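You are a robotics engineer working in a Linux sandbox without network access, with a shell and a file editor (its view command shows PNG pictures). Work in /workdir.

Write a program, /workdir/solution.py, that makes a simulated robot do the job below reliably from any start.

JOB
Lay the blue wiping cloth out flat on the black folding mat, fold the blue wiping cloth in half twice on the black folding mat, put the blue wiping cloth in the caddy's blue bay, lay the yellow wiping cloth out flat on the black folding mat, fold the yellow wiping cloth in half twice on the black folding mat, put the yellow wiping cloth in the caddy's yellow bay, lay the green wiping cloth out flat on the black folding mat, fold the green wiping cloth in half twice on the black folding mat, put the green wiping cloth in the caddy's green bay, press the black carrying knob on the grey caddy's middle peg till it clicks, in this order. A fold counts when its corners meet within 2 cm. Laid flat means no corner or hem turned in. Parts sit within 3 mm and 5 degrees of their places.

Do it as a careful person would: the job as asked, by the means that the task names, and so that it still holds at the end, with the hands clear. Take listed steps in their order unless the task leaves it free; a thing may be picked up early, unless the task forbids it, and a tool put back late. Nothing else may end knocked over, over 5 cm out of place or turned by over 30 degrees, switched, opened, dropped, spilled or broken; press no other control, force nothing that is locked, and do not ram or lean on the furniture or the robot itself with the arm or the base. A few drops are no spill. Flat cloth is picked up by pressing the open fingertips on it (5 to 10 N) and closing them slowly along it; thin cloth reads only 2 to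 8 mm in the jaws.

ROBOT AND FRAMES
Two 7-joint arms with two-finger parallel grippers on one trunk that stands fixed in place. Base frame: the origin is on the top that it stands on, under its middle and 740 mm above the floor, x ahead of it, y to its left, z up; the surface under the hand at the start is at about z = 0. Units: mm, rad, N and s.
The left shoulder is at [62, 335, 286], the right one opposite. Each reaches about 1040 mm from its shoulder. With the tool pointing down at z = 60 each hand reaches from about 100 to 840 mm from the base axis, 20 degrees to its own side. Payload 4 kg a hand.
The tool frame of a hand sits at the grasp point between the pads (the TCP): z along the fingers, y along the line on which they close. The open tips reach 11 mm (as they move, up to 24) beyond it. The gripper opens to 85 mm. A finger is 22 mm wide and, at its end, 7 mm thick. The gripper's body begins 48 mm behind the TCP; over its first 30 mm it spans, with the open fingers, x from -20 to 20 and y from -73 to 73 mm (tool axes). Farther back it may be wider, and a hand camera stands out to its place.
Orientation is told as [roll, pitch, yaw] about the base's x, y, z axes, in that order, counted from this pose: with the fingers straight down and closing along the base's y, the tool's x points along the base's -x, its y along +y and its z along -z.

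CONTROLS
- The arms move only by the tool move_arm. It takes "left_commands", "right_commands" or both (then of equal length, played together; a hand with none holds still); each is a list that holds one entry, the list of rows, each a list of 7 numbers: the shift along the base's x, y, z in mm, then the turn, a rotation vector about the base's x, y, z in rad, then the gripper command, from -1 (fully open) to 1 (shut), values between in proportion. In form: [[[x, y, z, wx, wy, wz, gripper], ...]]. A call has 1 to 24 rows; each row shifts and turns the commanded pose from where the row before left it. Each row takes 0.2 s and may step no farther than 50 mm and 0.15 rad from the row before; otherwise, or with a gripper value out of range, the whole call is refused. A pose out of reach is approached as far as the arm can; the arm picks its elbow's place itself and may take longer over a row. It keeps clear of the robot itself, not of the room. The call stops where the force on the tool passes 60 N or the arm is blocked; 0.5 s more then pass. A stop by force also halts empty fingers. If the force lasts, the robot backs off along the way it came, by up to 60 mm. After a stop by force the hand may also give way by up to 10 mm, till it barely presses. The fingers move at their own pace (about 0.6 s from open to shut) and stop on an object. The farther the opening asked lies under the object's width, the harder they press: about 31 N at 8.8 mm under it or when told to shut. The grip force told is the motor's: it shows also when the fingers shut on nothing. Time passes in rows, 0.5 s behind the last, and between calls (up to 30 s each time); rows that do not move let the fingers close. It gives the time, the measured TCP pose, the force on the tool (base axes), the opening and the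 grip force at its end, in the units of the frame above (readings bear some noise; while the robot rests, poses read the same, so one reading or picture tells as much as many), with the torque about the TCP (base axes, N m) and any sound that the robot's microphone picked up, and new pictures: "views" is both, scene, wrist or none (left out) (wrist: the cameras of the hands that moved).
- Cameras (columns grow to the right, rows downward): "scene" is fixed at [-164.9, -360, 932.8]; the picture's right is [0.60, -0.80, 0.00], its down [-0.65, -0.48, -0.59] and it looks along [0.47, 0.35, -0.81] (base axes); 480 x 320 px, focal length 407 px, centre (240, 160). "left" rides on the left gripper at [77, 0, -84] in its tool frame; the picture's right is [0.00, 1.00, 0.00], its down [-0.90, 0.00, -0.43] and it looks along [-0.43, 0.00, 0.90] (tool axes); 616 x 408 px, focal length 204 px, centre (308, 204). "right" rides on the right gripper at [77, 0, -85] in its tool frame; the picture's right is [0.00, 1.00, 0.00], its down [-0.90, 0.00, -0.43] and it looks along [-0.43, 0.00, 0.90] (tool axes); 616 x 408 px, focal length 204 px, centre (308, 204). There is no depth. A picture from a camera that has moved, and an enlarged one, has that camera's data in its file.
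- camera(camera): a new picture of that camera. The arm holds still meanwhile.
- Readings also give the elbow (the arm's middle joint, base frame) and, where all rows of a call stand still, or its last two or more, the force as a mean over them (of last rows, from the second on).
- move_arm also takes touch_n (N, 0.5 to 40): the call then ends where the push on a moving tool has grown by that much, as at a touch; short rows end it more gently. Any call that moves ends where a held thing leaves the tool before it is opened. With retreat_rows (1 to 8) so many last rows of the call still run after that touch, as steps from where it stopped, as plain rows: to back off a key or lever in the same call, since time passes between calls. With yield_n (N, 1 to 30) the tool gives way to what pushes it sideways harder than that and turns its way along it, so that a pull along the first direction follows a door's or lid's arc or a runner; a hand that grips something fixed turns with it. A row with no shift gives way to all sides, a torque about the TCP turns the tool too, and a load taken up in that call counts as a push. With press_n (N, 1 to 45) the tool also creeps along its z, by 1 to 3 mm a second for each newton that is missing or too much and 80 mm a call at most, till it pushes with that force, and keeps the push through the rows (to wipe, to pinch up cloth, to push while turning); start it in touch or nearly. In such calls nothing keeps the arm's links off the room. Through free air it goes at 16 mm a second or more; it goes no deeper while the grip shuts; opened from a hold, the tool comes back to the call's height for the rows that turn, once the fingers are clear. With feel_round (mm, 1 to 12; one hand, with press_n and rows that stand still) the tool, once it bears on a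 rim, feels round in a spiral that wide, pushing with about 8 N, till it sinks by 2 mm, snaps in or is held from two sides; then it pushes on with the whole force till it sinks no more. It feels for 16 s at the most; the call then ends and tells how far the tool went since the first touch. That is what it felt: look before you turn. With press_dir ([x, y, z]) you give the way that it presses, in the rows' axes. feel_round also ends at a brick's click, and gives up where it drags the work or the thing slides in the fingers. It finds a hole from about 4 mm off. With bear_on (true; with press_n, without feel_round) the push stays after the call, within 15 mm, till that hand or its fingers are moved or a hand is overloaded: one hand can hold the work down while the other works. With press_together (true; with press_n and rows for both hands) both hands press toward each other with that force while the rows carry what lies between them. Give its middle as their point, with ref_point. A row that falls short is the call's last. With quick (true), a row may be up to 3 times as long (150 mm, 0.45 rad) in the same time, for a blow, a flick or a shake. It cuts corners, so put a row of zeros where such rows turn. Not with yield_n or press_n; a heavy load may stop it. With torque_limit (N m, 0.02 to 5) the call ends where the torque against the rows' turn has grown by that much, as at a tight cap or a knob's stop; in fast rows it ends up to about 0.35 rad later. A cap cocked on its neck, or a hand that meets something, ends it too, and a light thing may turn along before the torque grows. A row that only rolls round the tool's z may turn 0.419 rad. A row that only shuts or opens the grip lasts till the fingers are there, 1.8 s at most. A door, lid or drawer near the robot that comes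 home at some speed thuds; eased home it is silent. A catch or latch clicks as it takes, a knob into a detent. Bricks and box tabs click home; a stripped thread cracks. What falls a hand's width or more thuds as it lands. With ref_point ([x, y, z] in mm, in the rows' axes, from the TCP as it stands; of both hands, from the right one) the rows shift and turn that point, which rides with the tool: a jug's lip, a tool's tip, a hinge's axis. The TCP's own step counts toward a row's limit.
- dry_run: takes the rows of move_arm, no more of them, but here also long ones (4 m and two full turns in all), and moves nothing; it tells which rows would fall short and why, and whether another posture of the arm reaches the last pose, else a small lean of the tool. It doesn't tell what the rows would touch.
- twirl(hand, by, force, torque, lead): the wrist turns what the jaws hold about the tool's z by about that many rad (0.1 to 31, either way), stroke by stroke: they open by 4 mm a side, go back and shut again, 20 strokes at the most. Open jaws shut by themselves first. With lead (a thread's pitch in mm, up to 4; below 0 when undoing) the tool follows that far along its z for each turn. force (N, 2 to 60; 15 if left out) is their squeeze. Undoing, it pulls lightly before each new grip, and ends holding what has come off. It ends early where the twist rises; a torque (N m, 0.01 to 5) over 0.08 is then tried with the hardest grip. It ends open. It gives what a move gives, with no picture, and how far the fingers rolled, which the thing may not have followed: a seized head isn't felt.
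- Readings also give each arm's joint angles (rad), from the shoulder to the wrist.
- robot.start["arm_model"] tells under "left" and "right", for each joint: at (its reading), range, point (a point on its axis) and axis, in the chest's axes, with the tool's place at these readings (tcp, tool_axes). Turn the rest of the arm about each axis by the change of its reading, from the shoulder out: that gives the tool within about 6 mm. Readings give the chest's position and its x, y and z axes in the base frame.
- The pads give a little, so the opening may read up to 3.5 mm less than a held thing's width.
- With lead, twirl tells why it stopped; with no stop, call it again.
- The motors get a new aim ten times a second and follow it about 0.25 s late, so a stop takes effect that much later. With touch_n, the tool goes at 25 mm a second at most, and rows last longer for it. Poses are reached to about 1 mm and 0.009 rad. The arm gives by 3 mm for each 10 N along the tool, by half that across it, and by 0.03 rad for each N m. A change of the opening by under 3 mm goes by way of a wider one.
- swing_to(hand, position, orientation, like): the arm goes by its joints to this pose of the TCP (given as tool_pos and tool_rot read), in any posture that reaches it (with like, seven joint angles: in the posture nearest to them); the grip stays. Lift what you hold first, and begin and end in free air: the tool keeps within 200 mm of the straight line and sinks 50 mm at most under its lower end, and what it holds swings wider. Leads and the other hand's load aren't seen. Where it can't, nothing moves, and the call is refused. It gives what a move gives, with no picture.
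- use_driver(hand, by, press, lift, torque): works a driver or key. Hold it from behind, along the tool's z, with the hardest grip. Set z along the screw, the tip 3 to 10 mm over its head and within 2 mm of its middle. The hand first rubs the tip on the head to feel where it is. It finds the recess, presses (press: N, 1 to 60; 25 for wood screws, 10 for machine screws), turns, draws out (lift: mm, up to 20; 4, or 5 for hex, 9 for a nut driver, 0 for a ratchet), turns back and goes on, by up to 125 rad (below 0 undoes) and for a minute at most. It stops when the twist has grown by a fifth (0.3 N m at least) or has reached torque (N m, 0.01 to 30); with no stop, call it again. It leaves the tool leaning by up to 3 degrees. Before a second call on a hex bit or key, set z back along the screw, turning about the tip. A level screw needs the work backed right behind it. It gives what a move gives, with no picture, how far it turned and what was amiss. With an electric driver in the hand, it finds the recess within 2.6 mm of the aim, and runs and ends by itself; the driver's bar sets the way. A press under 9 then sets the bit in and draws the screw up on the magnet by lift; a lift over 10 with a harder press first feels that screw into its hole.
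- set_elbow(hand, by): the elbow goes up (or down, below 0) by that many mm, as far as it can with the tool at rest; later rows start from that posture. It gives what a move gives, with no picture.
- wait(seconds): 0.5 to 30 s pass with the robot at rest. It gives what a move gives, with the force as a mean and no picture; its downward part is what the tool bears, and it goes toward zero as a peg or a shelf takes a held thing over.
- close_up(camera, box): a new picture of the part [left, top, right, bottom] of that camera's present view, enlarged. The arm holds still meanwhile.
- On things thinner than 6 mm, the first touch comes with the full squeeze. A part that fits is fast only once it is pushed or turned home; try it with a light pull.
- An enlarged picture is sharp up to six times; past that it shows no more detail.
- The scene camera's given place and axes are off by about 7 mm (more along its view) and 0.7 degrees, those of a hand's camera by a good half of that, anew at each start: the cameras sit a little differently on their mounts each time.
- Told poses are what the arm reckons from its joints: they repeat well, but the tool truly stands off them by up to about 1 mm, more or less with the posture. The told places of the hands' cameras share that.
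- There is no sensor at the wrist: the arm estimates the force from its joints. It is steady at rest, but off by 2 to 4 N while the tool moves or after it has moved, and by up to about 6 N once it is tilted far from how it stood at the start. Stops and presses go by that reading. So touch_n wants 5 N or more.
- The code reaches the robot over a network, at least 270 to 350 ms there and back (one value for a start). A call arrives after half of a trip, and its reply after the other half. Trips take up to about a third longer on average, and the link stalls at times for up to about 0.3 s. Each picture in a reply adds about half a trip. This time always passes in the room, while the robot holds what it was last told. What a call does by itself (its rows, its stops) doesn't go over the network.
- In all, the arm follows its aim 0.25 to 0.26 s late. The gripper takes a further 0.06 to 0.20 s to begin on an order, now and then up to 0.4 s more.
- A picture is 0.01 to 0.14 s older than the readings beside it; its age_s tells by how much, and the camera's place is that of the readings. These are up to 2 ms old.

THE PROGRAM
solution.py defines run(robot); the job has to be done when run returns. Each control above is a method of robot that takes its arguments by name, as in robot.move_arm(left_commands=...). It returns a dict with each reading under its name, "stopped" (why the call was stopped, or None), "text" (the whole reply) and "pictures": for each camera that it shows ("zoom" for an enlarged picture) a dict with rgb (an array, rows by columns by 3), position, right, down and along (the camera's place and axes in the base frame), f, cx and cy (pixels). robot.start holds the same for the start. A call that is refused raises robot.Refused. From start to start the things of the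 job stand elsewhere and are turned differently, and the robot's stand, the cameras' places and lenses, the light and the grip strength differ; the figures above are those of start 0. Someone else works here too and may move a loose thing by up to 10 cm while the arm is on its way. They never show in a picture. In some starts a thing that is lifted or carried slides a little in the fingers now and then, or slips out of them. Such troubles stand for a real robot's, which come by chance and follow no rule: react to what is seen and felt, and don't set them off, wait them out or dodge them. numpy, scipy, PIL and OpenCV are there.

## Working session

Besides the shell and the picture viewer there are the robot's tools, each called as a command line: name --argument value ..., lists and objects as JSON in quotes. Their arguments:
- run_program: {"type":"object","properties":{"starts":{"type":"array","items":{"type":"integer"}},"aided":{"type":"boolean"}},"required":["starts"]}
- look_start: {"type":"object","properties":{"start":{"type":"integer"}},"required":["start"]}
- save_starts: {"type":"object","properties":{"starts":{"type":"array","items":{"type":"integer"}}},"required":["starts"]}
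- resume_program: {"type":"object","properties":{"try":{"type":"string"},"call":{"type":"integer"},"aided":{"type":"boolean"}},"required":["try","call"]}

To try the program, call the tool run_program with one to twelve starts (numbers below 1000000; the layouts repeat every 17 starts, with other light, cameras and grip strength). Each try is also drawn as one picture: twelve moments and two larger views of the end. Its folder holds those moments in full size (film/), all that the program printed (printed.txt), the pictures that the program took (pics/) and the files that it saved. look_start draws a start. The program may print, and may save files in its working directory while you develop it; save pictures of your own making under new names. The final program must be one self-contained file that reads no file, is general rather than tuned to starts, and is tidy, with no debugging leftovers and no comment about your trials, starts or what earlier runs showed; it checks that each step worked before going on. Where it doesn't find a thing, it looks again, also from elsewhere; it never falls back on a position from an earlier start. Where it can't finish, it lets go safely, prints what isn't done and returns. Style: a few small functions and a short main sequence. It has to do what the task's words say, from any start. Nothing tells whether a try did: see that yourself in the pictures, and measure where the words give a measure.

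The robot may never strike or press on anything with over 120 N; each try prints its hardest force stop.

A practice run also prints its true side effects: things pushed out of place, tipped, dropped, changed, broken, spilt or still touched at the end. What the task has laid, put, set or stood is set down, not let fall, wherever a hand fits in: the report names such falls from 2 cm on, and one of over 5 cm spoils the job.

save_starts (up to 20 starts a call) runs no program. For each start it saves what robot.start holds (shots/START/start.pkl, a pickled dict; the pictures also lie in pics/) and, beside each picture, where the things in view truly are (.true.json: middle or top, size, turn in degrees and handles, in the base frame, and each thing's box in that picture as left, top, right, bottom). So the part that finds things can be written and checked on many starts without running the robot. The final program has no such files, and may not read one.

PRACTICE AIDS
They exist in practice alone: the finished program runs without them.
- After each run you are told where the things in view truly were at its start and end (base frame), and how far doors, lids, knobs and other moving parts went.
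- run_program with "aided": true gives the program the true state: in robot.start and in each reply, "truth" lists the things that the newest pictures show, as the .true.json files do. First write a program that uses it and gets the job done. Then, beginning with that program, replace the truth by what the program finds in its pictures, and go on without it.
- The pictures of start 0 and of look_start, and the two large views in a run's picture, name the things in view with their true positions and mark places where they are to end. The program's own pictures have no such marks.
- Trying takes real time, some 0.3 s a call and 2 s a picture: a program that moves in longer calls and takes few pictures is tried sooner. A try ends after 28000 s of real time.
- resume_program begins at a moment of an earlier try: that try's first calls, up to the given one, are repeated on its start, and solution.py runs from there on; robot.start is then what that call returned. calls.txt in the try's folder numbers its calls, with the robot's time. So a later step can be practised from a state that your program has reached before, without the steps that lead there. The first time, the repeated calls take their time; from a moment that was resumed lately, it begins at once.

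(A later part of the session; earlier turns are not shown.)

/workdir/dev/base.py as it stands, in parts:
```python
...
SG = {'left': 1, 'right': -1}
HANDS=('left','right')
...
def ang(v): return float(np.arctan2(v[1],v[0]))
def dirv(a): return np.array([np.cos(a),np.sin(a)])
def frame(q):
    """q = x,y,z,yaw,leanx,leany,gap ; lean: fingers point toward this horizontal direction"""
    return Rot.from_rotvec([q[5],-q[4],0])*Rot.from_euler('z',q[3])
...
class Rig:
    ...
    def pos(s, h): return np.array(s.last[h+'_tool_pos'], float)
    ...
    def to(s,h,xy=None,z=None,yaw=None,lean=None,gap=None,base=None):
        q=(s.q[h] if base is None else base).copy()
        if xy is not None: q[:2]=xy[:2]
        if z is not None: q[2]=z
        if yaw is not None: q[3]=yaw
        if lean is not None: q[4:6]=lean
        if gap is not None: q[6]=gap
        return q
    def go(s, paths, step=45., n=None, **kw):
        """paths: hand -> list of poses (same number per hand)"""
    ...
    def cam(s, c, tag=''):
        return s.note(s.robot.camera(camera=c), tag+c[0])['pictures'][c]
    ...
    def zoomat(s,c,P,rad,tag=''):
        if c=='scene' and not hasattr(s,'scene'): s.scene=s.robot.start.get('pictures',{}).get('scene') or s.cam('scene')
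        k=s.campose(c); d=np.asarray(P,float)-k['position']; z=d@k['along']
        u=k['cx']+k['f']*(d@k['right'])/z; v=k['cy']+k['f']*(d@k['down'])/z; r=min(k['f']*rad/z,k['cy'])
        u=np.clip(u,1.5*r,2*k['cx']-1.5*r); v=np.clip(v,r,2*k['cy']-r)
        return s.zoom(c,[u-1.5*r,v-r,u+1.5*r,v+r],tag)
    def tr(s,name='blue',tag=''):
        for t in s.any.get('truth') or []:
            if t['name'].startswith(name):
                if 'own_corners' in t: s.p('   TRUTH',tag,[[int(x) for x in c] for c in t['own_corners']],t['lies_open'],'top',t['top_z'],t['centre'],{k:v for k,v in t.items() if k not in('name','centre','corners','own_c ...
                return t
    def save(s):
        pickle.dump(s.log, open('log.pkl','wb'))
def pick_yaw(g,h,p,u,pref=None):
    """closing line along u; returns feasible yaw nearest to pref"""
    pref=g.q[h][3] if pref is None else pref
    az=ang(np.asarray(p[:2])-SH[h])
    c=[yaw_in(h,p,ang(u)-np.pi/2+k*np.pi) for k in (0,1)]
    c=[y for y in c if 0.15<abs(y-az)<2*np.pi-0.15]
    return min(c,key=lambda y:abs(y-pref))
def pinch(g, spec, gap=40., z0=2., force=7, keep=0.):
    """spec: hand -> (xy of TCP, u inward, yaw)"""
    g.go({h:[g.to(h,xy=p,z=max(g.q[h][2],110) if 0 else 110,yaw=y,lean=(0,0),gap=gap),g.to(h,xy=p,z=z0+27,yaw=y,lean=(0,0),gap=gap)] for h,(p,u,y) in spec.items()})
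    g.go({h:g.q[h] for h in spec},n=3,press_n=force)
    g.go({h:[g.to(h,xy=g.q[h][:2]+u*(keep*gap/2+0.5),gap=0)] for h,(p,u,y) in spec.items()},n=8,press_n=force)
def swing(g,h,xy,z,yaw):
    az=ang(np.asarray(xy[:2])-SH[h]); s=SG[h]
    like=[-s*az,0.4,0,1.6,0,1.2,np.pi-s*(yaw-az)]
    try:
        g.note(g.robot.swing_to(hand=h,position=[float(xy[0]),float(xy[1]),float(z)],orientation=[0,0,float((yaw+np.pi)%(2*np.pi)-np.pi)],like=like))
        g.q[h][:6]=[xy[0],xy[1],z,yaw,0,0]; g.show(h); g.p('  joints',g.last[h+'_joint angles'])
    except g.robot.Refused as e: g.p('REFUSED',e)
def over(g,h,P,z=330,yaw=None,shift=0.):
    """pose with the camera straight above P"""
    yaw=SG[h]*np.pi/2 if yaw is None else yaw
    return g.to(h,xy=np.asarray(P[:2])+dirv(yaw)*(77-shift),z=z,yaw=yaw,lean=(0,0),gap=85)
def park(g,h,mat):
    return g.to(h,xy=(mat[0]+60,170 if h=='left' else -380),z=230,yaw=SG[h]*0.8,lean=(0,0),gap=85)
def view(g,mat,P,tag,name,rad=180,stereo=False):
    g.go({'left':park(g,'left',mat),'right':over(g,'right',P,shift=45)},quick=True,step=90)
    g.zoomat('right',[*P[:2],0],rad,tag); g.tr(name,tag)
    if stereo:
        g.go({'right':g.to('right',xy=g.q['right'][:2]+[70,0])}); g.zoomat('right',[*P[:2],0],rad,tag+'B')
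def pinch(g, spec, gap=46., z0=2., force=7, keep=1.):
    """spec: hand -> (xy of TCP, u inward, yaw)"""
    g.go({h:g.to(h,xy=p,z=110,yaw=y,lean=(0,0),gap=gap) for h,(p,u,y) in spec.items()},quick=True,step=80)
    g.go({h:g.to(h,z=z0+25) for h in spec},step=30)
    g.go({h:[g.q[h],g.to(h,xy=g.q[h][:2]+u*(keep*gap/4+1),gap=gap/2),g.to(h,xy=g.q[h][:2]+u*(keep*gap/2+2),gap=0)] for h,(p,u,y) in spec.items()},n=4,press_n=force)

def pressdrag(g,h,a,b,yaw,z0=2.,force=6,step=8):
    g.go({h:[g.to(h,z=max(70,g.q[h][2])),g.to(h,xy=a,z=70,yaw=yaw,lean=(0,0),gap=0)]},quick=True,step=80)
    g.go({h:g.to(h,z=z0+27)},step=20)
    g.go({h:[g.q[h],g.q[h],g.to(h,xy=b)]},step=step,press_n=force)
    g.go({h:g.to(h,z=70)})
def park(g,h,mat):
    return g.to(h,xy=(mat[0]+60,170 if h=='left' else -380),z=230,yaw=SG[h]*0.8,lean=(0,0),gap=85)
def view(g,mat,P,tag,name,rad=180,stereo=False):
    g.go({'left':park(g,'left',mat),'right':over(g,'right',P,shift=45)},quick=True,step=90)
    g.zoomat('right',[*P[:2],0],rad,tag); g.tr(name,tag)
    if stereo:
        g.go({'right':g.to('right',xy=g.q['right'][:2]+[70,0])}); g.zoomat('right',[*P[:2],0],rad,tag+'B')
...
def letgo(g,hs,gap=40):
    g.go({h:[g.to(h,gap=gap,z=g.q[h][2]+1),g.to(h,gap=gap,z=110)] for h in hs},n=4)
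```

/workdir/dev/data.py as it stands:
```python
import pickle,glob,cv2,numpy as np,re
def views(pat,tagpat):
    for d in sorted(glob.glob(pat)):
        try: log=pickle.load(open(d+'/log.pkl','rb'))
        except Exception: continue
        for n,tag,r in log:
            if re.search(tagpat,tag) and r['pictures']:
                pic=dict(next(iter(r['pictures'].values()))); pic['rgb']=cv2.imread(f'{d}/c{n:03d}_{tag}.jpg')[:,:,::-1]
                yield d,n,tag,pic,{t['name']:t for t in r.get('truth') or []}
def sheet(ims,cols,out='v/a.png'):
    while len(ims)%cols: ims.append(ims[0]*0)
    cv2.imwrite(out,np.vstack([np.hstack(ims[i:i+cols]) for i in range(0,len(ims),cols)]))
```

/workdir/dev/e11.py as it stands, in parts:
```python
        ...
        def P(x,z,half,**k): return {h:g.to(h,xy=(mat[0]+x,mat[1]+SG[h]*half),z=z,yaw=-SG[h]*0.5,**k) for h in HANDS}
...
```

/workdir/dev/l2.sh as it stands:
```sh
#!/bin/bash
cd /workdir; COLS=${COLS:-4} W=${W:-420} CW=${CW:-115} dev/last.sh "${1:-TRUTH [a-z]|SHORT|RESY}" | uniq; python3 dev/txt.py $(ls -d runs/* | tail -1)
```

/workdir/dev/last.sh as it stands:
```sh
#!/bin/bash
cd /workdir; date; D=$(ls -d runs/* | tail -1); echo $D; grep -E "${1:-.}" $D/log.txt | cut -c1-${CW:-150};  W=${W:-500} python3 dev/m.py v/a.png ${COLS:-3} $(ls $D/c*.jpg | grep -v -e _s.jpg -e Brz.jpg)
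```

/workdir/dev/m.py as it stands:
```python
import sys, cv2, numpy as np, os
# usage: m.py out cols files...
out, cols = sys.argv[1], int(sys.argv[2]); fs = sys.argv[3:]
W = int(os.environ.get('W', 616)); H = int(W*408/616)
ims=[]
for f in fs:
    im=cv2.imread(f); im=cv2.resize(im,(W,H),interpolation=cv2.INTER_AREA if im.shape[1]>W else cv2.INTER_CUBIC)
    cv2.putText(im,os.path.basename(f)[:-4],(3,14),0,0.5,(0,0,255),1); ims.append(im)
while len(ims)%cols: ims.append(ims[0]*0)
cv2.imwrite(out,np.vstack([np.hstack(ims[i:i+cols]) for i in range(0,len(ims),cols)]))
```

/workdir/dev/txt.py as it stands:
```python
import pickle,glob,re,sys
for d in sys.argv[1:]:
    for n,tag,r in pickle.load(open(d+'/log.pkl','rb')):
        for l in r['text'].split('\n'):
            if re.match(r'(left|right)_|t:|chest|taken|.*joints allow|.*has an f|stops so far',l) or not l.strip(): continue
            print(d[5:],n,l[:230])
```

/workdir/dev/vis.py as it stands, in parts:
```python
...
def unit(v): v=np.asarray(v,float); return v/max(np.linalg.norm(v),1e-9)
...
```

View /workdir/v/a.png

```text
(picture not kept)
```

```bash
cd /workdir
cat > dev/e13.py <<'E'
def drape(g,hs,base,d,drop,zend=34,step=20,lean=0.):
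    W=[(-25,drop+42),(25,drop+18),(drop*.6+10,drop*.7+20),(drop*.9+10,drop*.35+22),(drop+18,zend)]
    g.go({h:g.to(h,xy=base[h]+d*W[0][0],z=W[0][1]) for h in hs},step=20)
    g.go({h:[g.to(h,xy=base[h]+d*a,z=z,lean=g.q[h][4:6]-d*lean*(k/3)) for k,(a,z) in enumerate(W[1:])] for h in hs},step=step)
def run(robot):
    g = Rig(robot)
    try:
        g.cam('scene'); mat=np.array(g.tr('black fold')['top']); name='blue'
        swing(g,'right',(mat[0]+60,-330),300,-0.8)
        g.cam('scene')
        C=np.array(g.tr(name)['own_corners'])[:,:2]; C[3]=(218,24)
        a=(C[2]+C[3])/2; b=(C[0]+C[1])/2; e=unit(b-a); u=np.array([-e[1],e[0]])
        pinch(g,{'left':(a+e*20,u,ang(e)),'right':(b-e*20,u,ang(e))},gap=44,keep=-0.09)
        g.go({h:g.to(h,z=50) for h in HANDS},step=12)
        g.go({h:g.to(h,xy=g.q[h][:2]-SG[h]*e*12) for h in HANDS},step=2,touch_n=5)
        g.go({h:g.to(h,z=150,xy=g.q[h][:2]+SG[h]*e*1) for h in HANDS},step=15); g.tr(name,'up');  g.zoomat('left',g.pos('left')-[0,0,50],100,'held')
        drape(g,HANDS,{h:g.q[h][:2]-u*65 for h in HANDS},u,100); g.tr(name,'down'); letgo(g,HANDS)
        view(g,mat,mat,'fold1',name)
        t=g.tr(name); m=np.array(t['centre'][:2])
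        for h in HANDS: swing(g,h,m+SG[h]*u*130,150,ang(e)+SG[h]*1.5*np.pi)
        g.go({h:[g.to(h,xy=m+SG[h]*u*80,z=110,lean=-SG[h]*u*0.2,gap=44),g.to(h,xy=m+SG[h]*u*46,z=60,lean=-SG[h]*u*0.2,gap=44),g.to(h,xy=m+SG[h]*u*46,z=31,lean=-SG[h]*u*0.2,gap=44)] for h in HANDS},step=25)
        g.go({h:[g.q[h],g.to(h,xy=g.q[h][:2]+e*.1,gap=22),g.to(h,xy=g.q[h][:2]+e*.2,gap=0)] for h in HANDS},n=4,press_n=7)
        g.go({h:g.to(h,z=150) for h in HANDS},step=15); g.tr(name,'up');  g.zoomat('left',g.pos('left')-[0,0,50],100,'held')
        drape(g,HANDS,{h:g.q[h][:2]-e*65 for h in HANDS},e,100,zend=38); g.tr(name,'down'); letgo(g,HANDS)
        g.go({h:g.to(h,xy=m+SG[h]*u*130,z=150,lean=(0,0)) for h in HANDS})
        swing(g,'left',(mat[0]+60,170),230,0.8); swing(g,'right',(mat[0],-130),330,-1.57)
        view(g,mat,mat,'fold2',name,rad=110)
        t=g.tr(name); m=np.array(t['centre'][:2]); bay=np.array([278,166.]); X=np.array([1.,0])
        g.go({'right':park(g,'right',mat)},quick=True,step=90)
        pinch(g,{'left':(m+e*48,-e,ang(e)+1.57)},gap=50,keep=1,z0=6)
        g.go({'left':[g.to('left',xy=m+e*20,z=100),g.to('left',xy=m,z=200)]},step=15); g.tr(name,'up');  g.zoomat('left',g.pos('left')-[0,0,50],100,'held')
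        g.go({'left':g.to('left',xy=bay-X*55,z=205,yaw=1.57)},step=25)
        g.go({'left':[g.to('left',xy=bay+X*a,z=z,lean=-X*l) for a,z,l in ((-55,150,0),(-20,118,0.1),(20,85,0.2),(45,55,0.3),(52,38,.3))]},step=15); g.tr(name,'down')
        letgo(g,['left'],gap=25)
        g.go({'left':over(g,'left',bay,z=200)}); g.zoomat('left',[*bay,0],100,'bay'); g.tr(name,'bay')
    finally:
        g.save()
E
cat dev/base.py dev/e13.py > solution.py
```

```text
(no output)
```

resume_program --try "014_start5" --call 74 --aided true

```text
start 5: the program ran to its end; ended at 295 s after 40 calls; force stops 0; side effects: none; picture: runs/017_start5/film.png
truly, at the start (base frame, mm): blue wiping cloth middle [339.0, -49.0, 17.0], its own corners [[345.0, 41.0, 3.0], [382.0, -77.0, 3.0], [373.0, -162.0, 11.0], [297.0, -19.0, 4.0]], 42% lying open; black folding mat top [360.0, -95.0, 2.0], turned -90.0 degrees; caddy's blue bay top [278.0, 166.0, 4.0], turned -90.0 degrees; yellow wiping cloth middle [246.0, -372.0, 23.0], its own corners [[181.0, -368.0, 5.0], [192.0, -438.0, 6.0], [364.0, -379.0, 1.0], [238.0, -269.0, 1.0]], 33% lying open; caddy's yellow bay top [278.0, 331.0, 4.0], turned -90.0 degrees; green wiping cloth middle [506.0, -396.0, 17.0], its own corners [[432.0, -331.0, 23.0], [527.0, -343.0, 1.0], [599.0, -369.0, 1.0], [562.0, -504.0, 7.0]], 36% lying open; caddy's green bay top [443.0, 166.0, 4.0], turned -90.0 degrees; black carrying knob middle [405.0, 313.0, 29.0], turned -152.0 degrees; grey caddy middle [360.0, 248.0, 27.0], turned -90.0 degrees; glove box middle [670.0, 140.0, 30.0], turned -93.0 degrees; swab box middle [670.0, -70.0, 23.0], turned -91.0 degrees; hand paste tin middle [670.0, -260.0, 30.0], turned -90.0 degrees
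truly, at the end (base frame, mm): blue wiping cloth middle [290.0, 165.0, 11.0], its own corners [[244.0, 116.0, 5.0], [246.0, 114.0, 9.0], [242.0, 105.0, 26.0], [238.0, 136.0, 29.0]], 26% lying open; caddy's blue bay top [277.0, 166.0, 4.0], turned -90.0 degrees; yellow wiping cloth middle [246.0, -372.0, 23.0], its own corners [[181.0, -368.0, 5.0], [192.0, -438.0, 6.0], [364.0, -379.0, 1.0], [238.0, -269.0, 1.0]], 33% lying open; caddy's yellow bay top [277.0, 331.0, 4.0], turned -90.0 degrees; green wiping cloth middle [506.0, -396.0, 17.0], its own corners [[432.0, -331.0, 23.0], [527.0, -343.0, 1.0], [599.0, -369.0, 1.0], [562.0, -504.0, 7.0]], 36% lying open; caddy's green bay top [442.0, 166.0, 4.0], turned -90.0 degrees; black carrying knob middle [405.0, 313.0, 29.0], turned -152.0 degrees; grey caddy middle [360.0, 248.0, 27.0], turned -90.0 degrees; hairnet box middle [670.0, -460.0, 35.0], turned -87.0 degrees; hand paste tin middle [670.0, -260.0, 30.0], turned -90.0 degrees; glove box middle [670.0, 140.0, 30.0], turned -93.0 degrees; swab box middle [670.0, -70.0, 23.0], turned -91.0 degrees
```

```bash
cd /workdir; COLS=3 W=500 dev/l2.sh 'TRUTH [a-z]|SHORT|RESY|REFU|F=\[[^]]*, [4-9]\.[0-9]\]'
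```

```text
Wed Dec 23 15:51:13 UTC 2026
runs/017_start5
#6 [26] t=172.6 l p=[245.5, -97.7, 27.2] yaw=0.05 F=[1.4, -1.2, 5.9] o=2.0 ff=36.7 j7=1.485 el=[257, 103, 579] 
#6 [26] t=172.6 r p=[440.7, -87.3, 26.6] yaw=0.05 F=[2.9, 0.2, 6.6] o=2.0 ff=36.5 j7=2.265 el=[333, -236, 592] 
   TRUTH up [[460, -85, 19], [450, -81, 21], [224, -103, 20], [236, -98, 28]] 0.09 top 142.0 [343.0, -93.0, 77.0] {
   TRUTH down [[468, -132, 11], [460, -140, 6], [225, -147, 15], [236, -135, 12]] 0.45 top 26.0 [342.0, -86.0, 6.0]
   TRUTH fold1 [[466, -132, 11], [459, -139, 5], [225, -147, 14], [236, -136, 12]] 0.51 top 16.0 [341.0, -85.0, 5.0
#19 [113] t=226.5 l p=[339.5, -41.8, 28.4] yaw=4.76 F=[-0.1, -2.1, 6.2] o=6.4 ff=4.1 j7=-2.009 el=[235, 127, 610] 
#19 [113] t=226.5 r p=[343.9, -129.2, 29.0] yaw=-4.67 F=[-1.5, -1.7, 6.9] o=5.6 ff=7.5 j7=-1.937 el=[299, -283, 629
   TRUTH up [[349, -143, 17], [357, -153, 45], [326, -145, 23], [330, -131, 25]] 0.09 top 140.0 [341.0, -88.0, 74.0
   TRUTH down [[296, -147, 3], [324, -156, 5], [297, -146, 14], [301, -135, 13]] 0.24 top 29.0 [349.0, -88.0, 8.0] 
   TRUTH fold2 [[294, -146, 3], [321, -156, 5], [296, -146, 14], [299, -135, 13]] 0.26 top 29.0 [350.0, -88.0, 6.0]
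#33 [201] t=278.8 l p=[373.9, -89.0, 28.2] yaw=1.62 F=[3.2, -0.5, 7.6] o=5.6 ff=6.3 j7=1.031 el=[173, 26, 554] 
   TRUTH up [[350, -139, 65], [351, -136, 67], [301, -152, 113], [336, -126, 72]] 0.1 top 195.0 [344.0, -88.0, 128.
   TRUTH down [[244, 116, 5], [246, 115, 11], [247, 102, 15], [239, 132, 29]] 0.23 top 46.0 [288.0, 166.0, 12.0] {}
   TRUTH bay [[244, 116, 5], [246, 114, 9], [242, 105, 26], [238, 136, 29]] 0.26 top 33.0 [290.0, 165.0, 11.0] {}
017_start5 8 stopped in row 7 (right hand): the force on the tool changed by as much as was asked; the commanded pose now lies on the row's line, as far along as the tool got
```

View /workdir/v/a.png

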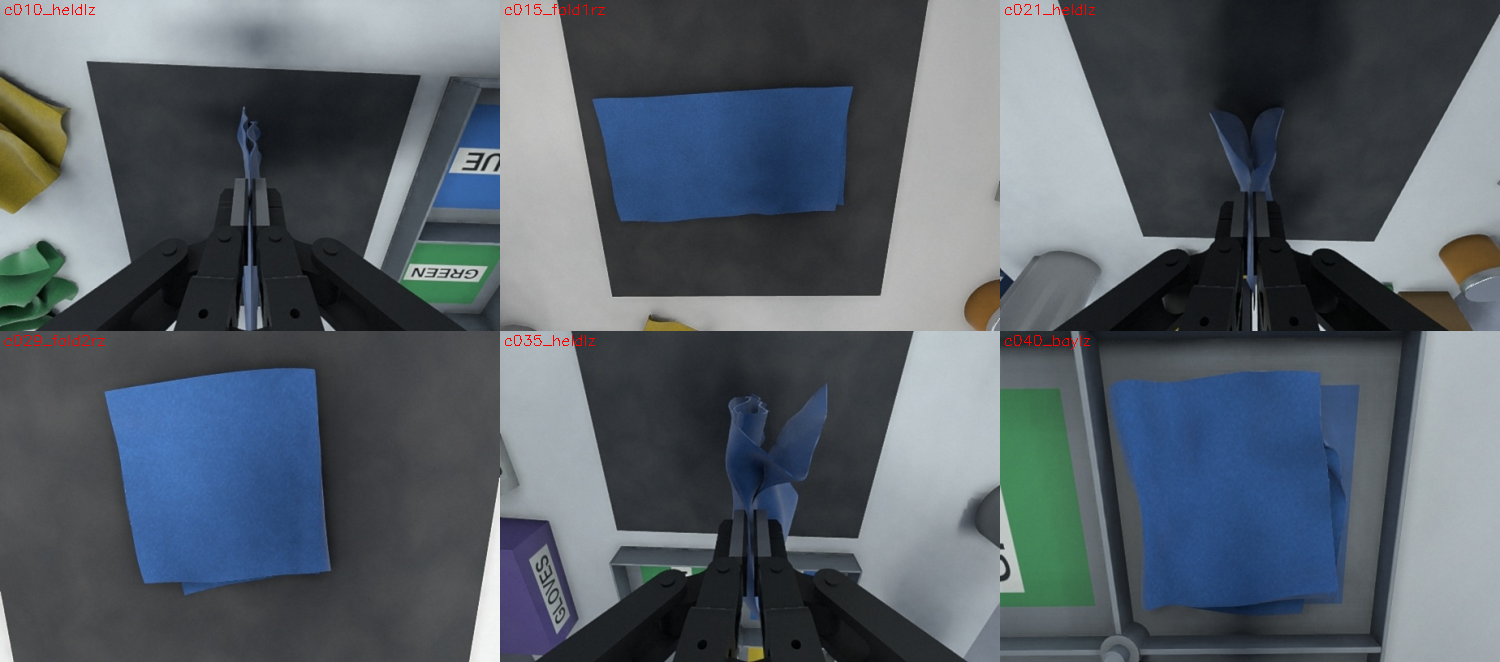

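```bash
cd /workdir; sed -n '1,/^def run/p' dev/e13.py | head -n -1 >> dev/base.py
cat > dev/e14.py <<'E'
def run(robot):
    g = Rig(robot)
    try:
        g.cam('scene'); mat=np.array(g.tr('black fold')['top']); name='blue'
        swing(g,'left',(mat[0]+60,170),280,0.8); swing(g,'right',(mat[0]+60,-330),300,-0.8)
        T=mat[:2]+np.array([[1,1],[1,-1],[-1,-1],[-1,1]])*122.5+[10,5]
        for k in range(7):
            g.cam('scene'); C=np.array(g.tr(name,'sq')['own_corners'])[:,:2]
            E=T-C; out=np.array([unit(c-C.mean(0)) for c in C]); sc=(E*out).sum(1)+0.5*np.linalg.norm(E,axis=1); i=np.argmax(sc)
            if np.linalg.norm(E,axis=1).max()<7: break
            p=C[i]-out[i]*22
            pressdrag(g,'right',p,p+E[i],-1.0,step=12)
        view(g,mat,mat,'flat',name)
        C=np.array(g.tr(name)['own_corners'])[:,:2]
        a=(C[2]+C[3])/2; b=(C[0]+C[1])/2; e=unit(b-a); u=np.array([-e[1],e[0]])
        pinch(g,{'left':(a+e*20,u,ang(e)),'right':(b-e*20,u,ang(e))},gap=44,keep=-0.09)
        g.go({h:g.to(h,z=150) for h in HANDS},step=15); g.tr(name,'up');  g.zoomat('left',g.pos('left')-[0,0,50],100,'held')
        drape(g,HANDS,{h:g.q[h][:2]-u*65 for h in HANDS},u,100); g.tr(name,'down'); letgo(g,HANDS)
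        view(g,mat,mat,'fold1',name)
        g.go({'right':park(g,'right',mat)},quick=True,step=90)
    finally:
        g.save()
E
cat dev/base.py dev/e14.py > solution.py
```

```text
(no output)
```

resume_program --try "013_start5" --call 48 --aided true

```text
start 5: the program ran to its end; ended at 182 s after 42 calls; force stops 0; side effects: none; picture: runs/018_start5/film.png
truly, at the start (base frame, mm): blue wiping cloth middle [339.0, -49.0, 17.0], its own corners [[345.0, 41.0, 3.0], [382.0, -77.0, 3.0], [373.0, -162.0, 11.0], [297.0, -19.0, 4.0]], 42% lying open; black folding mat top [360.0, -95.0, 2.0], turned -90.0 degrees; caddy's blue bay top [278.0, 166.0, 4.0], turned -90.0 degrees; yellow wiping cloth middle [246.0, -372.0, 23.0], its own corners [[181.0, -368.0, 5.0], [192.0, -438.0, 6.0], [364.0, -379.0, 1.0], [238.0, -269.0, 1.0]], 33% lying open; caddy's yellow bay top [278.0, 331.0, 4.0], turned -90.0 degrees; green wiping cloth middle [506.0, -396.0, 17.0], its own corners [[432.0, -331.0, 23.0], [527.0, -343.0, 1.0], [599.0, -369.0, 1.0], [562.0, -504.0, 7.0]], 36% lying open; caddy's green bay top [443.0, 166.0, 4.0], turned -90.0 degrees; black carrying knob middle [405.0, 313.0, 29.0], turned -152.0 degrees; grey caddy middle [360.0, 248.0, 27.0], turned -90.0 degrees; glove box middle [670.0, 140.0, 30.0], turned -93.0 degrees; swab box middle [670.0, -70.0, 23.0], turned -91.0 degrees; hand paste tin middle [670.0, -260.0, 30.0], turned -90.0 degrees
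truly, at the end (base frame, mm): blue wiping cloth middle [370.0, -83.0, 5.0], its own corners [[496.0, -133.0, 7.0], [491.0, -140.0, 5.0], [247.0, -146.0, 10.0], [252.0, -139.0, 7.0]], 53% lying open; black folding mat top [360.0, -95.0, 2.0], turned -90.0 degrees; caddy's blue bay top [278.0, 166.0, 4.0], turned -90.0 degrees; yellow wiping cloth middle [246.0, -372.0, 23.0], its own corners [[181.0, -368.0, 5.0], [192.0, -438.0, 6.0], [364.0, -379.0, 1.0], [238.0, -269.0, 1.0]], 33% lying open; caddy's yellow bay top [278.0, 331.0, 4.0], turned -90.0 degrees; green wiping cloth middle [506.0, -396.0, 17.0], its own corners [[432.0, -331.0, 23.0], [527.0, -343.0, 1.0], [599.0, -369.0, 1.0], [562.0, -504.0, 7.0]], 36% lying open; caddy's green bay top [443.0, 166.0, 4.0], turned -90.0 degrees; black carrying knob middle [405.0, 313.0, 29.0], turned -152.0 degrees; grey caddy middle [360.0, 248.0, 27.0], turned -90.0 degrees; glove box middle [670.0, 140.0, 30.0], turned -93.0 degrees; hairnet box middle [670.0, -460.0, 35.0], turned -87.0 degrees; hand paste tin middle [670.0, -260.0, 30.0], turned -90.0 degrees; swab box middle [670.0, -70.0, 23.0], turned -91.0 degrees
```

```bash
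cd /workdir; COLS=3 W=400 dev/l2.sh; tail -1 runs/018*/calls.txt
```

```text
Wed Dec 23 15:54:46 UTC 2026
runs/018_start5
   TRUTH sq [[441, 59, 2], [549, -157, 1], [341, -266, 1], [242, -49, 3]] 0.95 top 16.0 [396.0, -101.0, 4.0] {}
   TRUTH sq [[473, 80, 1], [515, -158, 3], [277, -201, 3], [245, 36, 3]] 0.98 top 13.0 [380.0, -59.0, 3.0] {}
   TRUTH sq [[505, 29, 3], [495, -214, 3], [250, -202, 3], [271, 38, 3]] 0.98 top 14.0 [382.0, -87.0, 3.0] {}
   TRUTH sq [[488, 41, 3], [494, -202, 3], [249, -209, 3], [249, 34, 3]] 0.97 top 12.0 [371.0, -84.0, 3.0] {}
   TRUTH sq [[490, 33, 3], [492, -212, 3], [246, -211, 3], [255, 33, 3]] 0.98 top 14.0 [373.0, -89.0, 3.0] {}
   TRUTH sq [[488, 36, 3], [492, -208, 3], [246, -213, 3], [249, 32, 3]] 0.99 top 12.0 [370.0, -88.0, 3.0] {}
   TRUTH flat [[488, 36, 3], [492, -208, 3], [246, -213, 3], [249, 32, 3]] 0.99 top 12.0 [370.0, -88.0, 3.0] {}
   TRUTH up [[487, -82, 13], [481, -79, 14], [243, -96, 16], [252, -95, 18]] 0.1 top 139.0 [368.0, -89.0, 72.0] {}
   TRUTH down [[496, -132, 6], [491, -140, 5], [247, -145, 10], [252, -139, 7]] 0.48 top 25.0 [370.0, -84.0, 5.0] {
   TRUTH fold1 [[496, -133, 7], [491, -140, 5], [247, -146, 10], [252, -139, 7]] 0.53 top 17.0 [370.0, -83.0, 5.0] 
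90 181.7 s move_arm
```

View /workdir/v/a.png

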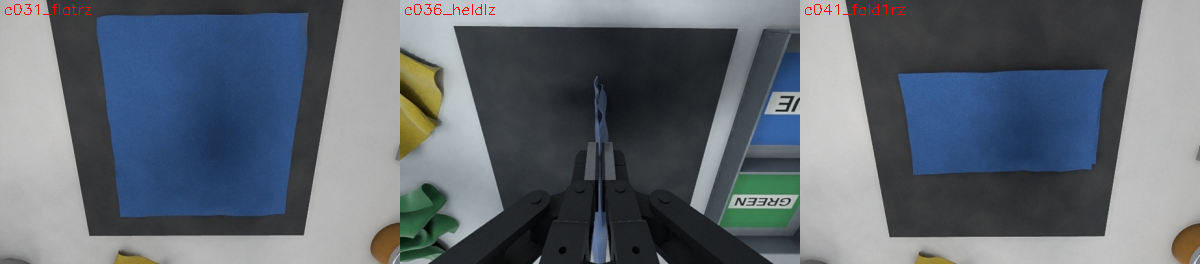

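```bash
cd /workdir
cat > dev/e15.py <<'E'
def run(robot):
    g = Rig(robot)
    try:
        g.cam('scene'); mat=np.array([360,-95,2.]); name='blue'; h='left'
        t=g.tr(name); m=np.array(t['centre'][:2]); e=dirv(0.022); u=np.array([-e[1],e[0]])
        def held():
            g.tr(name,'up');  g.zoomat('left',g.pos('left')-[0,0,50],100,'held')
        def top(tag,P):
            g.go({h:over(g,h,P,z=200,yaw=g.q[h][3])}); g.zoomat(h,[*P[:2],0],100,tag); return g.tr(name,tag)
        pinch(g,{h:(m+u*OFF,e,ang(e)+1.57)},gap=GAP,keep=-4/GAP,z0=4,force=FORCE)
        if OFF<30:
            g.go({h:g.to(h,z=150)},step=15); held()
            drape(g,[h],{h:g.q[h][:2]-e*65},e,100,zend=38)
        else:
            g.go({h:g.to(h,z=190,xy=m,lean=-u*0.6)},step=15); held()
            d=unit(e+u*.6)
            g.go({h:[g.to(h,xy=m-d*90,z=190,yaw=ang(d)+1.57)]},step=20)
            g.go({h:[g.to(h,xy=m+d*a,z=z,lean=-u*l,yaw=ang(d)+1.57-k) for a,z,l,k in ((-40,160,.6,0),(10,120,.5,.1),(55,70,.3,.3),(80,38,.1,.5))]},step=15)
        g.tr(name,'down'); letgo(g,[h])
        t=top('fold2',mat); m=np.array(t['centre'][:2]); c=np.array(t['own_corners'])[:,:2].mean(0); w=unit(c-m)
        bay=np.array([278,166.])
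        pinch(g,{h:(c-w*(170-24),w,pick_yaw(g,h,m,w,2.3))},gap=56,keep=1,z0=6)
        g.go({h:[g.to(h,xy=m-w*30,z=100),g.to(h,xy=m,z=230)]},step=15); held()
        X=unit([1,1.])
        g.go({h:g.to(h,xy=bay-X*75,z=230,yaw=2.356)},step=25)
        g.go({h:[g.to(h,xy=bay+X*a,z=z,lean=-X*l) for a,z,l in ((-75,170,0),(-40,140,0.1),(10,100,0.2),(45,60,0.3),(58,38,.3))]},step=15); g.tr(name,'down')
        letgo(g,[h],gap=25)
        top('bay',bay)
    finally:
        g.save()
E
(cat dev/base.py; echo "OFF,GAP,FORCE=0,32,7"; cat dev/e15.py) > solution.py
```

```text
(no output)
```

resume_program --try "018_start5" --call 90 --aided true

```text
start 5: the program ran to its end; ended at 230 s after 21 calls; force stops 0; side effects: none; picture: runs/019_start5/film.png
truly, at the start (base frame, mm): blue wiping cloth middle [339.0, -49.0, 17.0], its own corners [[345.0, 41.0, 3.0], [382.0, -77.0, 3.0], [373.0, -162.0, 11.0], [297.0, -19.0, 4.0]], 42% lying open; black folding mat top [360.0, -95.0, 2.0], turned -90.0 degrees; caddy's blue bay top [278.0, 166.0, 4.0], turned -90.0 degrees; yellow wiping cloth middle [246.0, -372.0, 23.0], its own corners [[181.0, -368.0, 5.0], [192.0, -438.0, 6.0], [364.0, -379.0, 1.0], [238.0, -269.0, 1.0]], 33% lying open; caddy's yellow bay top [278.0, 331.0, 4.0], turned -90.0 degrees; green wiping cloth middle [506.0, -396.0, 17.0], its own corners [[432.0, -331.0, 23.0], [527.0, -343.0, 1.0], [599.0, -369.0, 1.0], [562.0, -504.0, 7.0]], 36% lying open; caddy's green bay top [443.0, 166.0, 4.0], turned -90.0 degrees; black carrying knob middle [405.0, 313.0, 29.0], turned -152.0 degrees; grey caddy middle [360.0, 248.0, 27.0], turned -90.0 degrees; glove box middle [670.0, 140.0, 30.0], turned -93.0 degrees; swab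 box middle [670.0, -70.0, 23.0], turned -91.0 degrees; hand paste tin middle [670.0, -260.0, 30.0], turned -90.0 degrees
truly, at the end (base frame, mm): blue wiping cloth middle [363.0, -80.0, 14.0], its own corners [[401.0, -78.0, 4.0], [332.0, -144.0, 4.0], [320.0, -161.0, 3.0], [275.0, -58.0, 9.0]], 29% lying open; black folding mat top [360.0, -95.0, 2.0], turned -90.0 degrees; caddy's blue bay top [278.0, 166.0, 4.0], turned -90.0 degrees; yellow wiping cloth middle [246.0, -372.0, 23.0], its own corners [[181.0, -368.0, 5.0], [192.0, -438.0, 6.0], [364.0, -379.0, 1.0], [238.0, -269.0, 1.0]], 33% lying open; caddy's yellow bay top [278.0, 331.0, 4.0], turned -90.0 degrees; green wiping cloth middle [506.0, -396.0, 17.0], its own corners [[432.0, -331.0, 23.0], [527.0, -343.0, 1.0], [599.0, -369.0, 1.0], [562.0, -504.0, 7.0]], 36% lying open; caddy's green bay top [443.0, 166.0, 4.0], turned -90.0 degrees; black carrying knob middle [405.0, 313.0, 29.0], turned -152.0 degrees; grey caddy middle [360.0, 248.0, 27.0], turned -90.0 degrees; hairnet box middle [670.0, -460.0, 35.0], turned -87.0 degrees; hand paste tin middle [670.0, -260.0, 30.0], turned -90.0 degrees; swab box middle [670.0, -70.0, 23.0], turned -91.0 degrees
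```

```bash
cd /workdir; (cat dev/base.py; echo "OFF,GAP,FORCE=40,44,7"; cat dev/e15.py) > solution.py
```

```text
(no output)
```

resume_program --try "018_start5" --call 90 --aided true

```text
start 5: the program ran to its end; ended at 234 s after 21 calls; force stops 0; side effects: none; picture: runs/020_start5/film.png
truly, at the start (base frame, mm): blue wiping cloth middle [339.0, -49.0, 17.0], its own corners [[345.0, 41.0, 3.0], [382.0, -77.0, 3.0], [373.0, -162.0, 11.0], [297.0, -19.0, 4.0]], 42% lying open; black folding mat top [360.0, -95.0, 2.0], turned -90.0 degrees; caddy's blue bay top [278.0, 166.0, 4.0], turned -90.0 degrees; yellow wiping cloth middle [246.0, -372.0, 23.0], its own corners [[181.0, -368.0, 5.0], [192.0, -438.0, 6.0], [364.0, -379.0, 1.0], [238.0, -269.0, 1.0]], 33% lying open; caddy's yellow bay top [278.0, 331.0, 4.0], turned -90.0 degrees; green wiping cloth middle [506.0, -396.0, 17.0], its own corners [[432.0, -331.0, 23.0], [527.0, -343.0, 1.0], [599.0, -369.0, 1.0], [562.0, -504.0, 7.0]], 36% lying open; caddy's green bay top [443.0, 166.0, 4.0], turned -90.0 degrees; black carrying knob middle [405.0, 313.0, 29.0], turned -152.0 degrees; grey caddy middle [360.0, 248.0, 27.0], turned -90.0 degrees; glove box middle [670.0, 140.0, 30.0], turned -93.0 degrees; swab box middle [670.0, -70.0, 23.0], turned -91.0 degrees; hand paste tin middle [670.0, -260.0, 30.0], turned -90.0 degrees
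truly, at the end (base frame, mm): blue wiping cloth middle [387.0, -69.0, 12.0], its own corners [[319.0, -100.0, 3.0], [395.0, -114.0, 3.0], [394.0, -121.0, 3.0], [291.0, -86.0, 9.0]], 28% lying open; caddy's blue bay top [278.0, 166.0, 4.0], turned -90.0 degrees; yellow wiping cloth middle [246.0, -372.0, 23.0], its own corners [[181.0, -368.0, 5.0], [192.0, -438.0, 6.0], [364.0, -379.0, 1.0], [238.0, -269.0, 1.0]], 33% lying open; caddy's yellow bay top [278.0, 331.0, 4.0], turned -90.0 degrees; green wiping cloth middle [506.0, -396.0, 17.0], its own corners [[432.0, -331.0, 23.0], [527.0, -343.0, 1.0], [599.0, -369.0, 1.0], [562.0, -504.0, 7.0]], 36% lying open; caddy's green bay top [443.0, 166.0, 4.0], turned -90.0 degrees; black carrying knob middle [405.0, 313.0, 29.0], turned -152.0 degrees; grey caddy middle [360.0, 248.0, 27.0], turned -90.0 degrees; hairnet box middle [670.0, -460.0, 35.0], turned -87.0 degrees; hand paste tin middle [670.0, -260.0, 30.0], turned -90.0 degrees; swab box middle [670.0, -70.0, 23.0], turned -91.0 degrees
```

```bash
cd /workdir; for D in runs/019* runs/020*; do grep -E 'TRUTH [a-z]|SHORT|RESY|REFU|F=\[[^]]*, [4-9]\.[0-9]\]' $D/log.txt | cut -c1-110; python3 dev/txt.py $D; done; W=420 python3 dev/m.py v/a.png 4 runs/019*/c*z.jpg runs/020*/c*z.jpg
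```

```text
#4 [18] t=192.0 l p=[371.1, -82.8, 27.2] yaw=1.59 F=[-1.2, 0.0, 6.9] o=1.6 ff=37.9 j7=1.101 el=[166, 20, 552] 
   TRUTH up [[469, -81, 10], [390, -138, 18], [357, -147, 18], [286, -67, 9]] 0.25 top 140.0 [374.0, -78.0, 54
   TRUTH down [[401, -78, 3], [333, -143, 3], [326, -156, 3], [275, -58, 9]] 0.27 top 46.0 [366.0, -80.0, 15.0
   TRUTH fold2 [[401, -78, 3], [332, -144, 3], [321, -159, 4], [275, -58, 9]] 0.29 top 44.0 [363.0, -80.0, 14.
#14 [67] t=211.4 l p=[418.6, -26.4, 25.5] yaw=2.34 F=[4.6, 2.7, 6.7] o=0.0 ff=30.1 j7=0.614 el=[183, 19, 541] 
   TRUTH up [[401, -78, 4], [332, -144, 4], [320, -161, 3], [275, -58, 9]] 0.29 top 45.0 [363.0, -80.0, 14.0] 
   TRUTH down [[401, -78, 4], [332, -144, 4], [320, -161, 3], [275, -58, 9]] 0.29 top 45.0 [363.0, -80.0, 14.0
   TRUTH bay [[401, -78, 4], [332, -144, 4], [320, -161, 3], [275, -58, 9]] 0.29 top 45.0 [363.0, -80.0, 14.0]
019_start5 20 the left upper arm leant on something, up to 62 N
019_start5 20 hardest press of base, trunk or arm so far: 61 N
019_start5 20 stopped in row 3 (left hand): the arm was blocked (upper arm on something outside); the commanded pose is now the measured one
#4 [19] t=194.0 l p=[370.8, -44.1, 27.5] yaw=1.59 F=[-2.0, -1.4, 6.9] o=6.0 ff=4.3 j7=1.201 el=[171, 37, 568] 
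   TRUTH up [[368, -116, 3], [392, -147, 55], [417, -160, 60], [345, -104, 8]] 0.16 top 188.0 [373.0, -110.0, 
   TRUTH down [[319, -95, 3], [391, -118, 3], [396, -122, 3], [293, -77, 10]] 0.27 top 44.0 [390.0, -73.0, 12.
   TRUTH fold2 [[317, -99, 3], [391, -118, 3], [396, -122, 3], [289, -83, 9]] 0.29 top 37.0 [387.0, -74.0, 12.
#14 [69] t=215.5 l p=[438.3, -29.5, 27.0] yaw=2.25 F=[2.0, 0.9, 6.0] o=0.0 ff=26.6 j7=0.686 el=[201, 23, 536] 
   TRUTH up [[319, -100, 3], [395, -114, 3], [394, -121, 3], [291, -86, 9]] 0.28 top 43.0 [387.0, -69.0, 12.0]
   TRUTH down [[319, -100, 3], [395, -114, 3], [394, -121, 3], [291, -86, 9]] 0.28 top 43.0 [387.0, -69.0, 12.
   TRUTH bay [[319, -100, 3], [395, -114, 3], [394, -121, 3], [291, -86, 9]] 0.28 top 43.0 [387.0, -69.0, 12.0
020_start5 20 the left upper arm leant on something, up to 61 N
020_start5 20 hardest press of base, trunk or arm so far: 58 N
020_start5 20 stopped in row 3 (left hand): the arm was blocked (upper arm on something outside); the commanded pose is now the measured one
```

View /workdir/v/a.png

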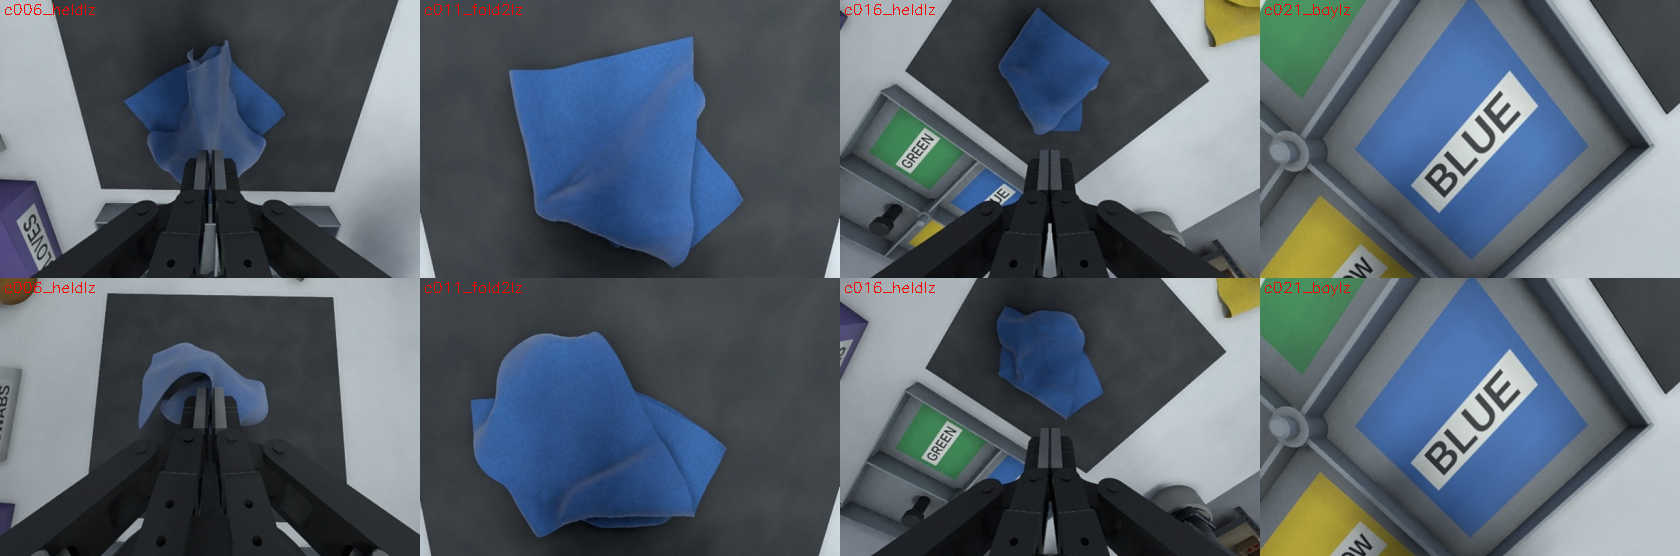

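```bash
cd /workdir; python3 - <<'E'
import pickle,glob
for f in sorted(glob.glob('runs/*/log.pkl')):
    for e in pickle.load(open(f,'rb')):
        r=e[-1]
        if r.get('stopped') and 'outside' in r['stopped']:
            h='left' if 'left hand' in r['stopped'] or 'left' in r['text'].split('leant')[0][-30:] else 'right'
            print(f[5:16],h,r[h+'_elbow'],r[h+'_tool_pos'],r['stopped'][40:90])
E
cat > dev/e16.py <<'E'
def axis(q): return frame(q).apply([0,0,-1.])
def tipto(g,h,xy,z,lean,**k):
    q=g.to(h,xy=xy,z=z,lean=lean,**k); q[:3]-=24*axis(q); return q
def tip(g,h): return g.q[h][:3]+24*axis(g.q[h])
def withdraw(g,hs,gap):
    P={}
    for h in hs:
        a=g.to(h,gap=gap); a[2]+=3; b=a.copy(); b[:3]-=axis(a)*35; c=b.copy(); c[2]+=60; P[h]=[a,b,c]
    g.go(P,n=3)
def run(robot):
    g = Rig(robot)
    try:
        g.cam('scene'); mat=np.array([360,-95,2.]); name='blue'
        t=g.tr(name); m=np.array(t['centre'][:2]); e=dirv(0.022); u=np.array([-e[1],e[0]])
        def held(): g.tr(name,'up');  g.zoomat('left',g.pos('left')-[0,0,50],100,'held')
        def top(tag,P):
            h='left'; q=over(g,h,P,z=200,yaw=1.57); swing(g,h,q[:2],200,1.57); g.go({h:q}); g.zoomat(h,[*P[:2],0],100,tag); return g.tr(name,tag)
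        for h in HANDS: swing(g,h,m+SG[h]*u*130,150,ang(e)+SG[h]*1.5*np.pi)
        L={h:-SG[h]*u*0.2 for h in HANDS}; B={h:m+SG[h]*u*47 for h in HANDS}
        g.go({h:[tipto(g,h,m+SG[h]*u*70,90,L[h],gap=50),tipto(g,h,B[h],40,L[h],gap=50),tipto(g,h,B[h],8,L[h],gap=50)] for h in HANDS},step=25)
        g.go({h:[g.q[h],g.to(h,xy=g.q[h][:2]+e*.5,gap=25),g.to(h,xy=g.q[h][:2],gap=0)] for h in HANDS},n=4,press_n=7)
        g.go({h:tipto(g,h,B[h],125,L[h]) for h in HANDS},step=15); held()
        g.go({h:[tipto(g,h,B[h]+e*a,z,L[h]-e*l) for a,z,l in ((-90,120,0),(-40,95,.2),(5,68,.5),(35,36,.8),(52,15,.9))] for h in HANDS},step=20); g.tr(name,'down')
        withdraw(g,HANDS,18)
        g.go({h:g.to(h,xy=m+SG[h]*u*130,z=150,lean=(0,0)) for h in HANDS})
        swing(g,'right',(mat[0]+60,-380),230,-0.8)
        t=top('fold2',mat); m=np.array(t['centre'][:2]); bay=np.array([278,166.]); X=np.array([1.,0]); h='left'
        pinch(g,{h:(m+e*56,-e,ang(e)+1.57)},gap=44,keep=1,z0=6)
        g.zoomat(h,g.pos(h),70,'grasp')
        g.go({h:[tipto(g,h,m+e*35,60,-e*.3),tipto(g,h,m+e*20,170,-e*.5)]},step=15); held()
        g.go({h:tipto(g,h,bay-X*60,180,-X*.5,yaw=1.57)},step=25)
        g.go({h:[tipto(g,h,bay+X*a,z,-X*l) for a,z,l in ((-45,125,.5),(-15,95,0.5),(15,62,0.5),(33,32,0.45),(38,16,.4))]},step=15); g.tr(name,'down')
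        withdraw(g,[h],20)
        top('bay',bay)
    finally:
        g.save()
E
cat dev/base.py dev/e16.py > solution.py
```

```text
003_start0/ left [58.1, 373.1, 703.9] [350.5, 291.8, 303.7] s blocked (upper arm on something outside); the co
003_start1/ left [53.1, 380.0, 703.8] [349.9, 302.2, 306.5] s blocked (upper arm on something outside); the co
003_start3/ left [51.0, 379.1, 703.7] [349.8, 302.5, 306.8] s blocked (upper arm on something outside); the co
012_start1/ left [445.9, 397.1, 439.0] [424.2, 90.2, 42.7] s blocked (upper arm on something outside); the co
012_start1/ left [443.0, 398.0, 447.0] [402.4, 68.3, 70.5] s blocked (upper arm on something outside); the co
012_start1/ left [435.0, 398.0, 464.1] [433.2, 71.1, 161.8] s blocked (forearm on something outside); the comm
012_start11 left [178.0, 377.0, 686.9] [275.3, 302.1, 87.8] as blocked (upper arm on something outside); the c
012_start13 left [201.0, 376.0, 680.2] [272.8, 305.2, 73.7] as blocked (upper arm on something outside); the c
012_start3/ left [140.0, 372.8, 696.9] [277.6, 293.7, 116.1] as blocked (upper arm on something outside); the c
012_start6/ left [168.0, 370.0, 690.9] [278.8, 289.8, 93.5] as blocked (upper arm on something outside); the c
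012_start6/ left [181.0, 377.8, 685.8] [366.9, 201.1, 179.9] s blocked (upper arm on something outside); the co
012_start6/ left [142.2, 375.8, 696.1] [307.1, 360.0, 110.5] s blocked (upper arm on something outside); the co
012_start6/ left [157.0, 369.9, 693.0] [312.8, 354.5, 100.3] s blocked (upper arm on something outside); the co
012_start6/ left [107.9, 378.0, 701.0] [372.9, 185.1, 194.4] s blocked (upper arm on something outside); the co
012_start6/ left [400.9, 396.9, 522.9] [426.7, -15.0, 143.6] s blocked (upper arm on something outside); the co
012_start8/ left [325.2, 386.1, 608.0] [325.5, 66.2, 266.3] as blocked (forearm on something outside); the com
012_start8/ left [330.9, 386.8, 603.0] [339.8, 69.8, 260.0] s blocked (forearm on something outside); the comm
012_start8/ left [394.0, 398.0, 533.1] [432.3, 77.4, 171.5] s blocked (upper arm on something outside); the co
012_start9/ left [205.2, 376.1, 678.0] [272.3, 303.6, 71.9] as blocked (upper arm on something outside); the c
012_start9/ left [202.9, 370.0, 680.0] [276.8, 285.2, 78.7] s blocked (upper arm on something outside); the co
019_start5/ left [61.0, 389.0, 703.0] [226.8, 222.4, 193.1] s blocked (upper arm on something outside); the co
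020_start5/ left [58.1, 389.1, 702.1] [223.6, 222.7, 192.0] s blocked (upper arm on something outside); the co
```

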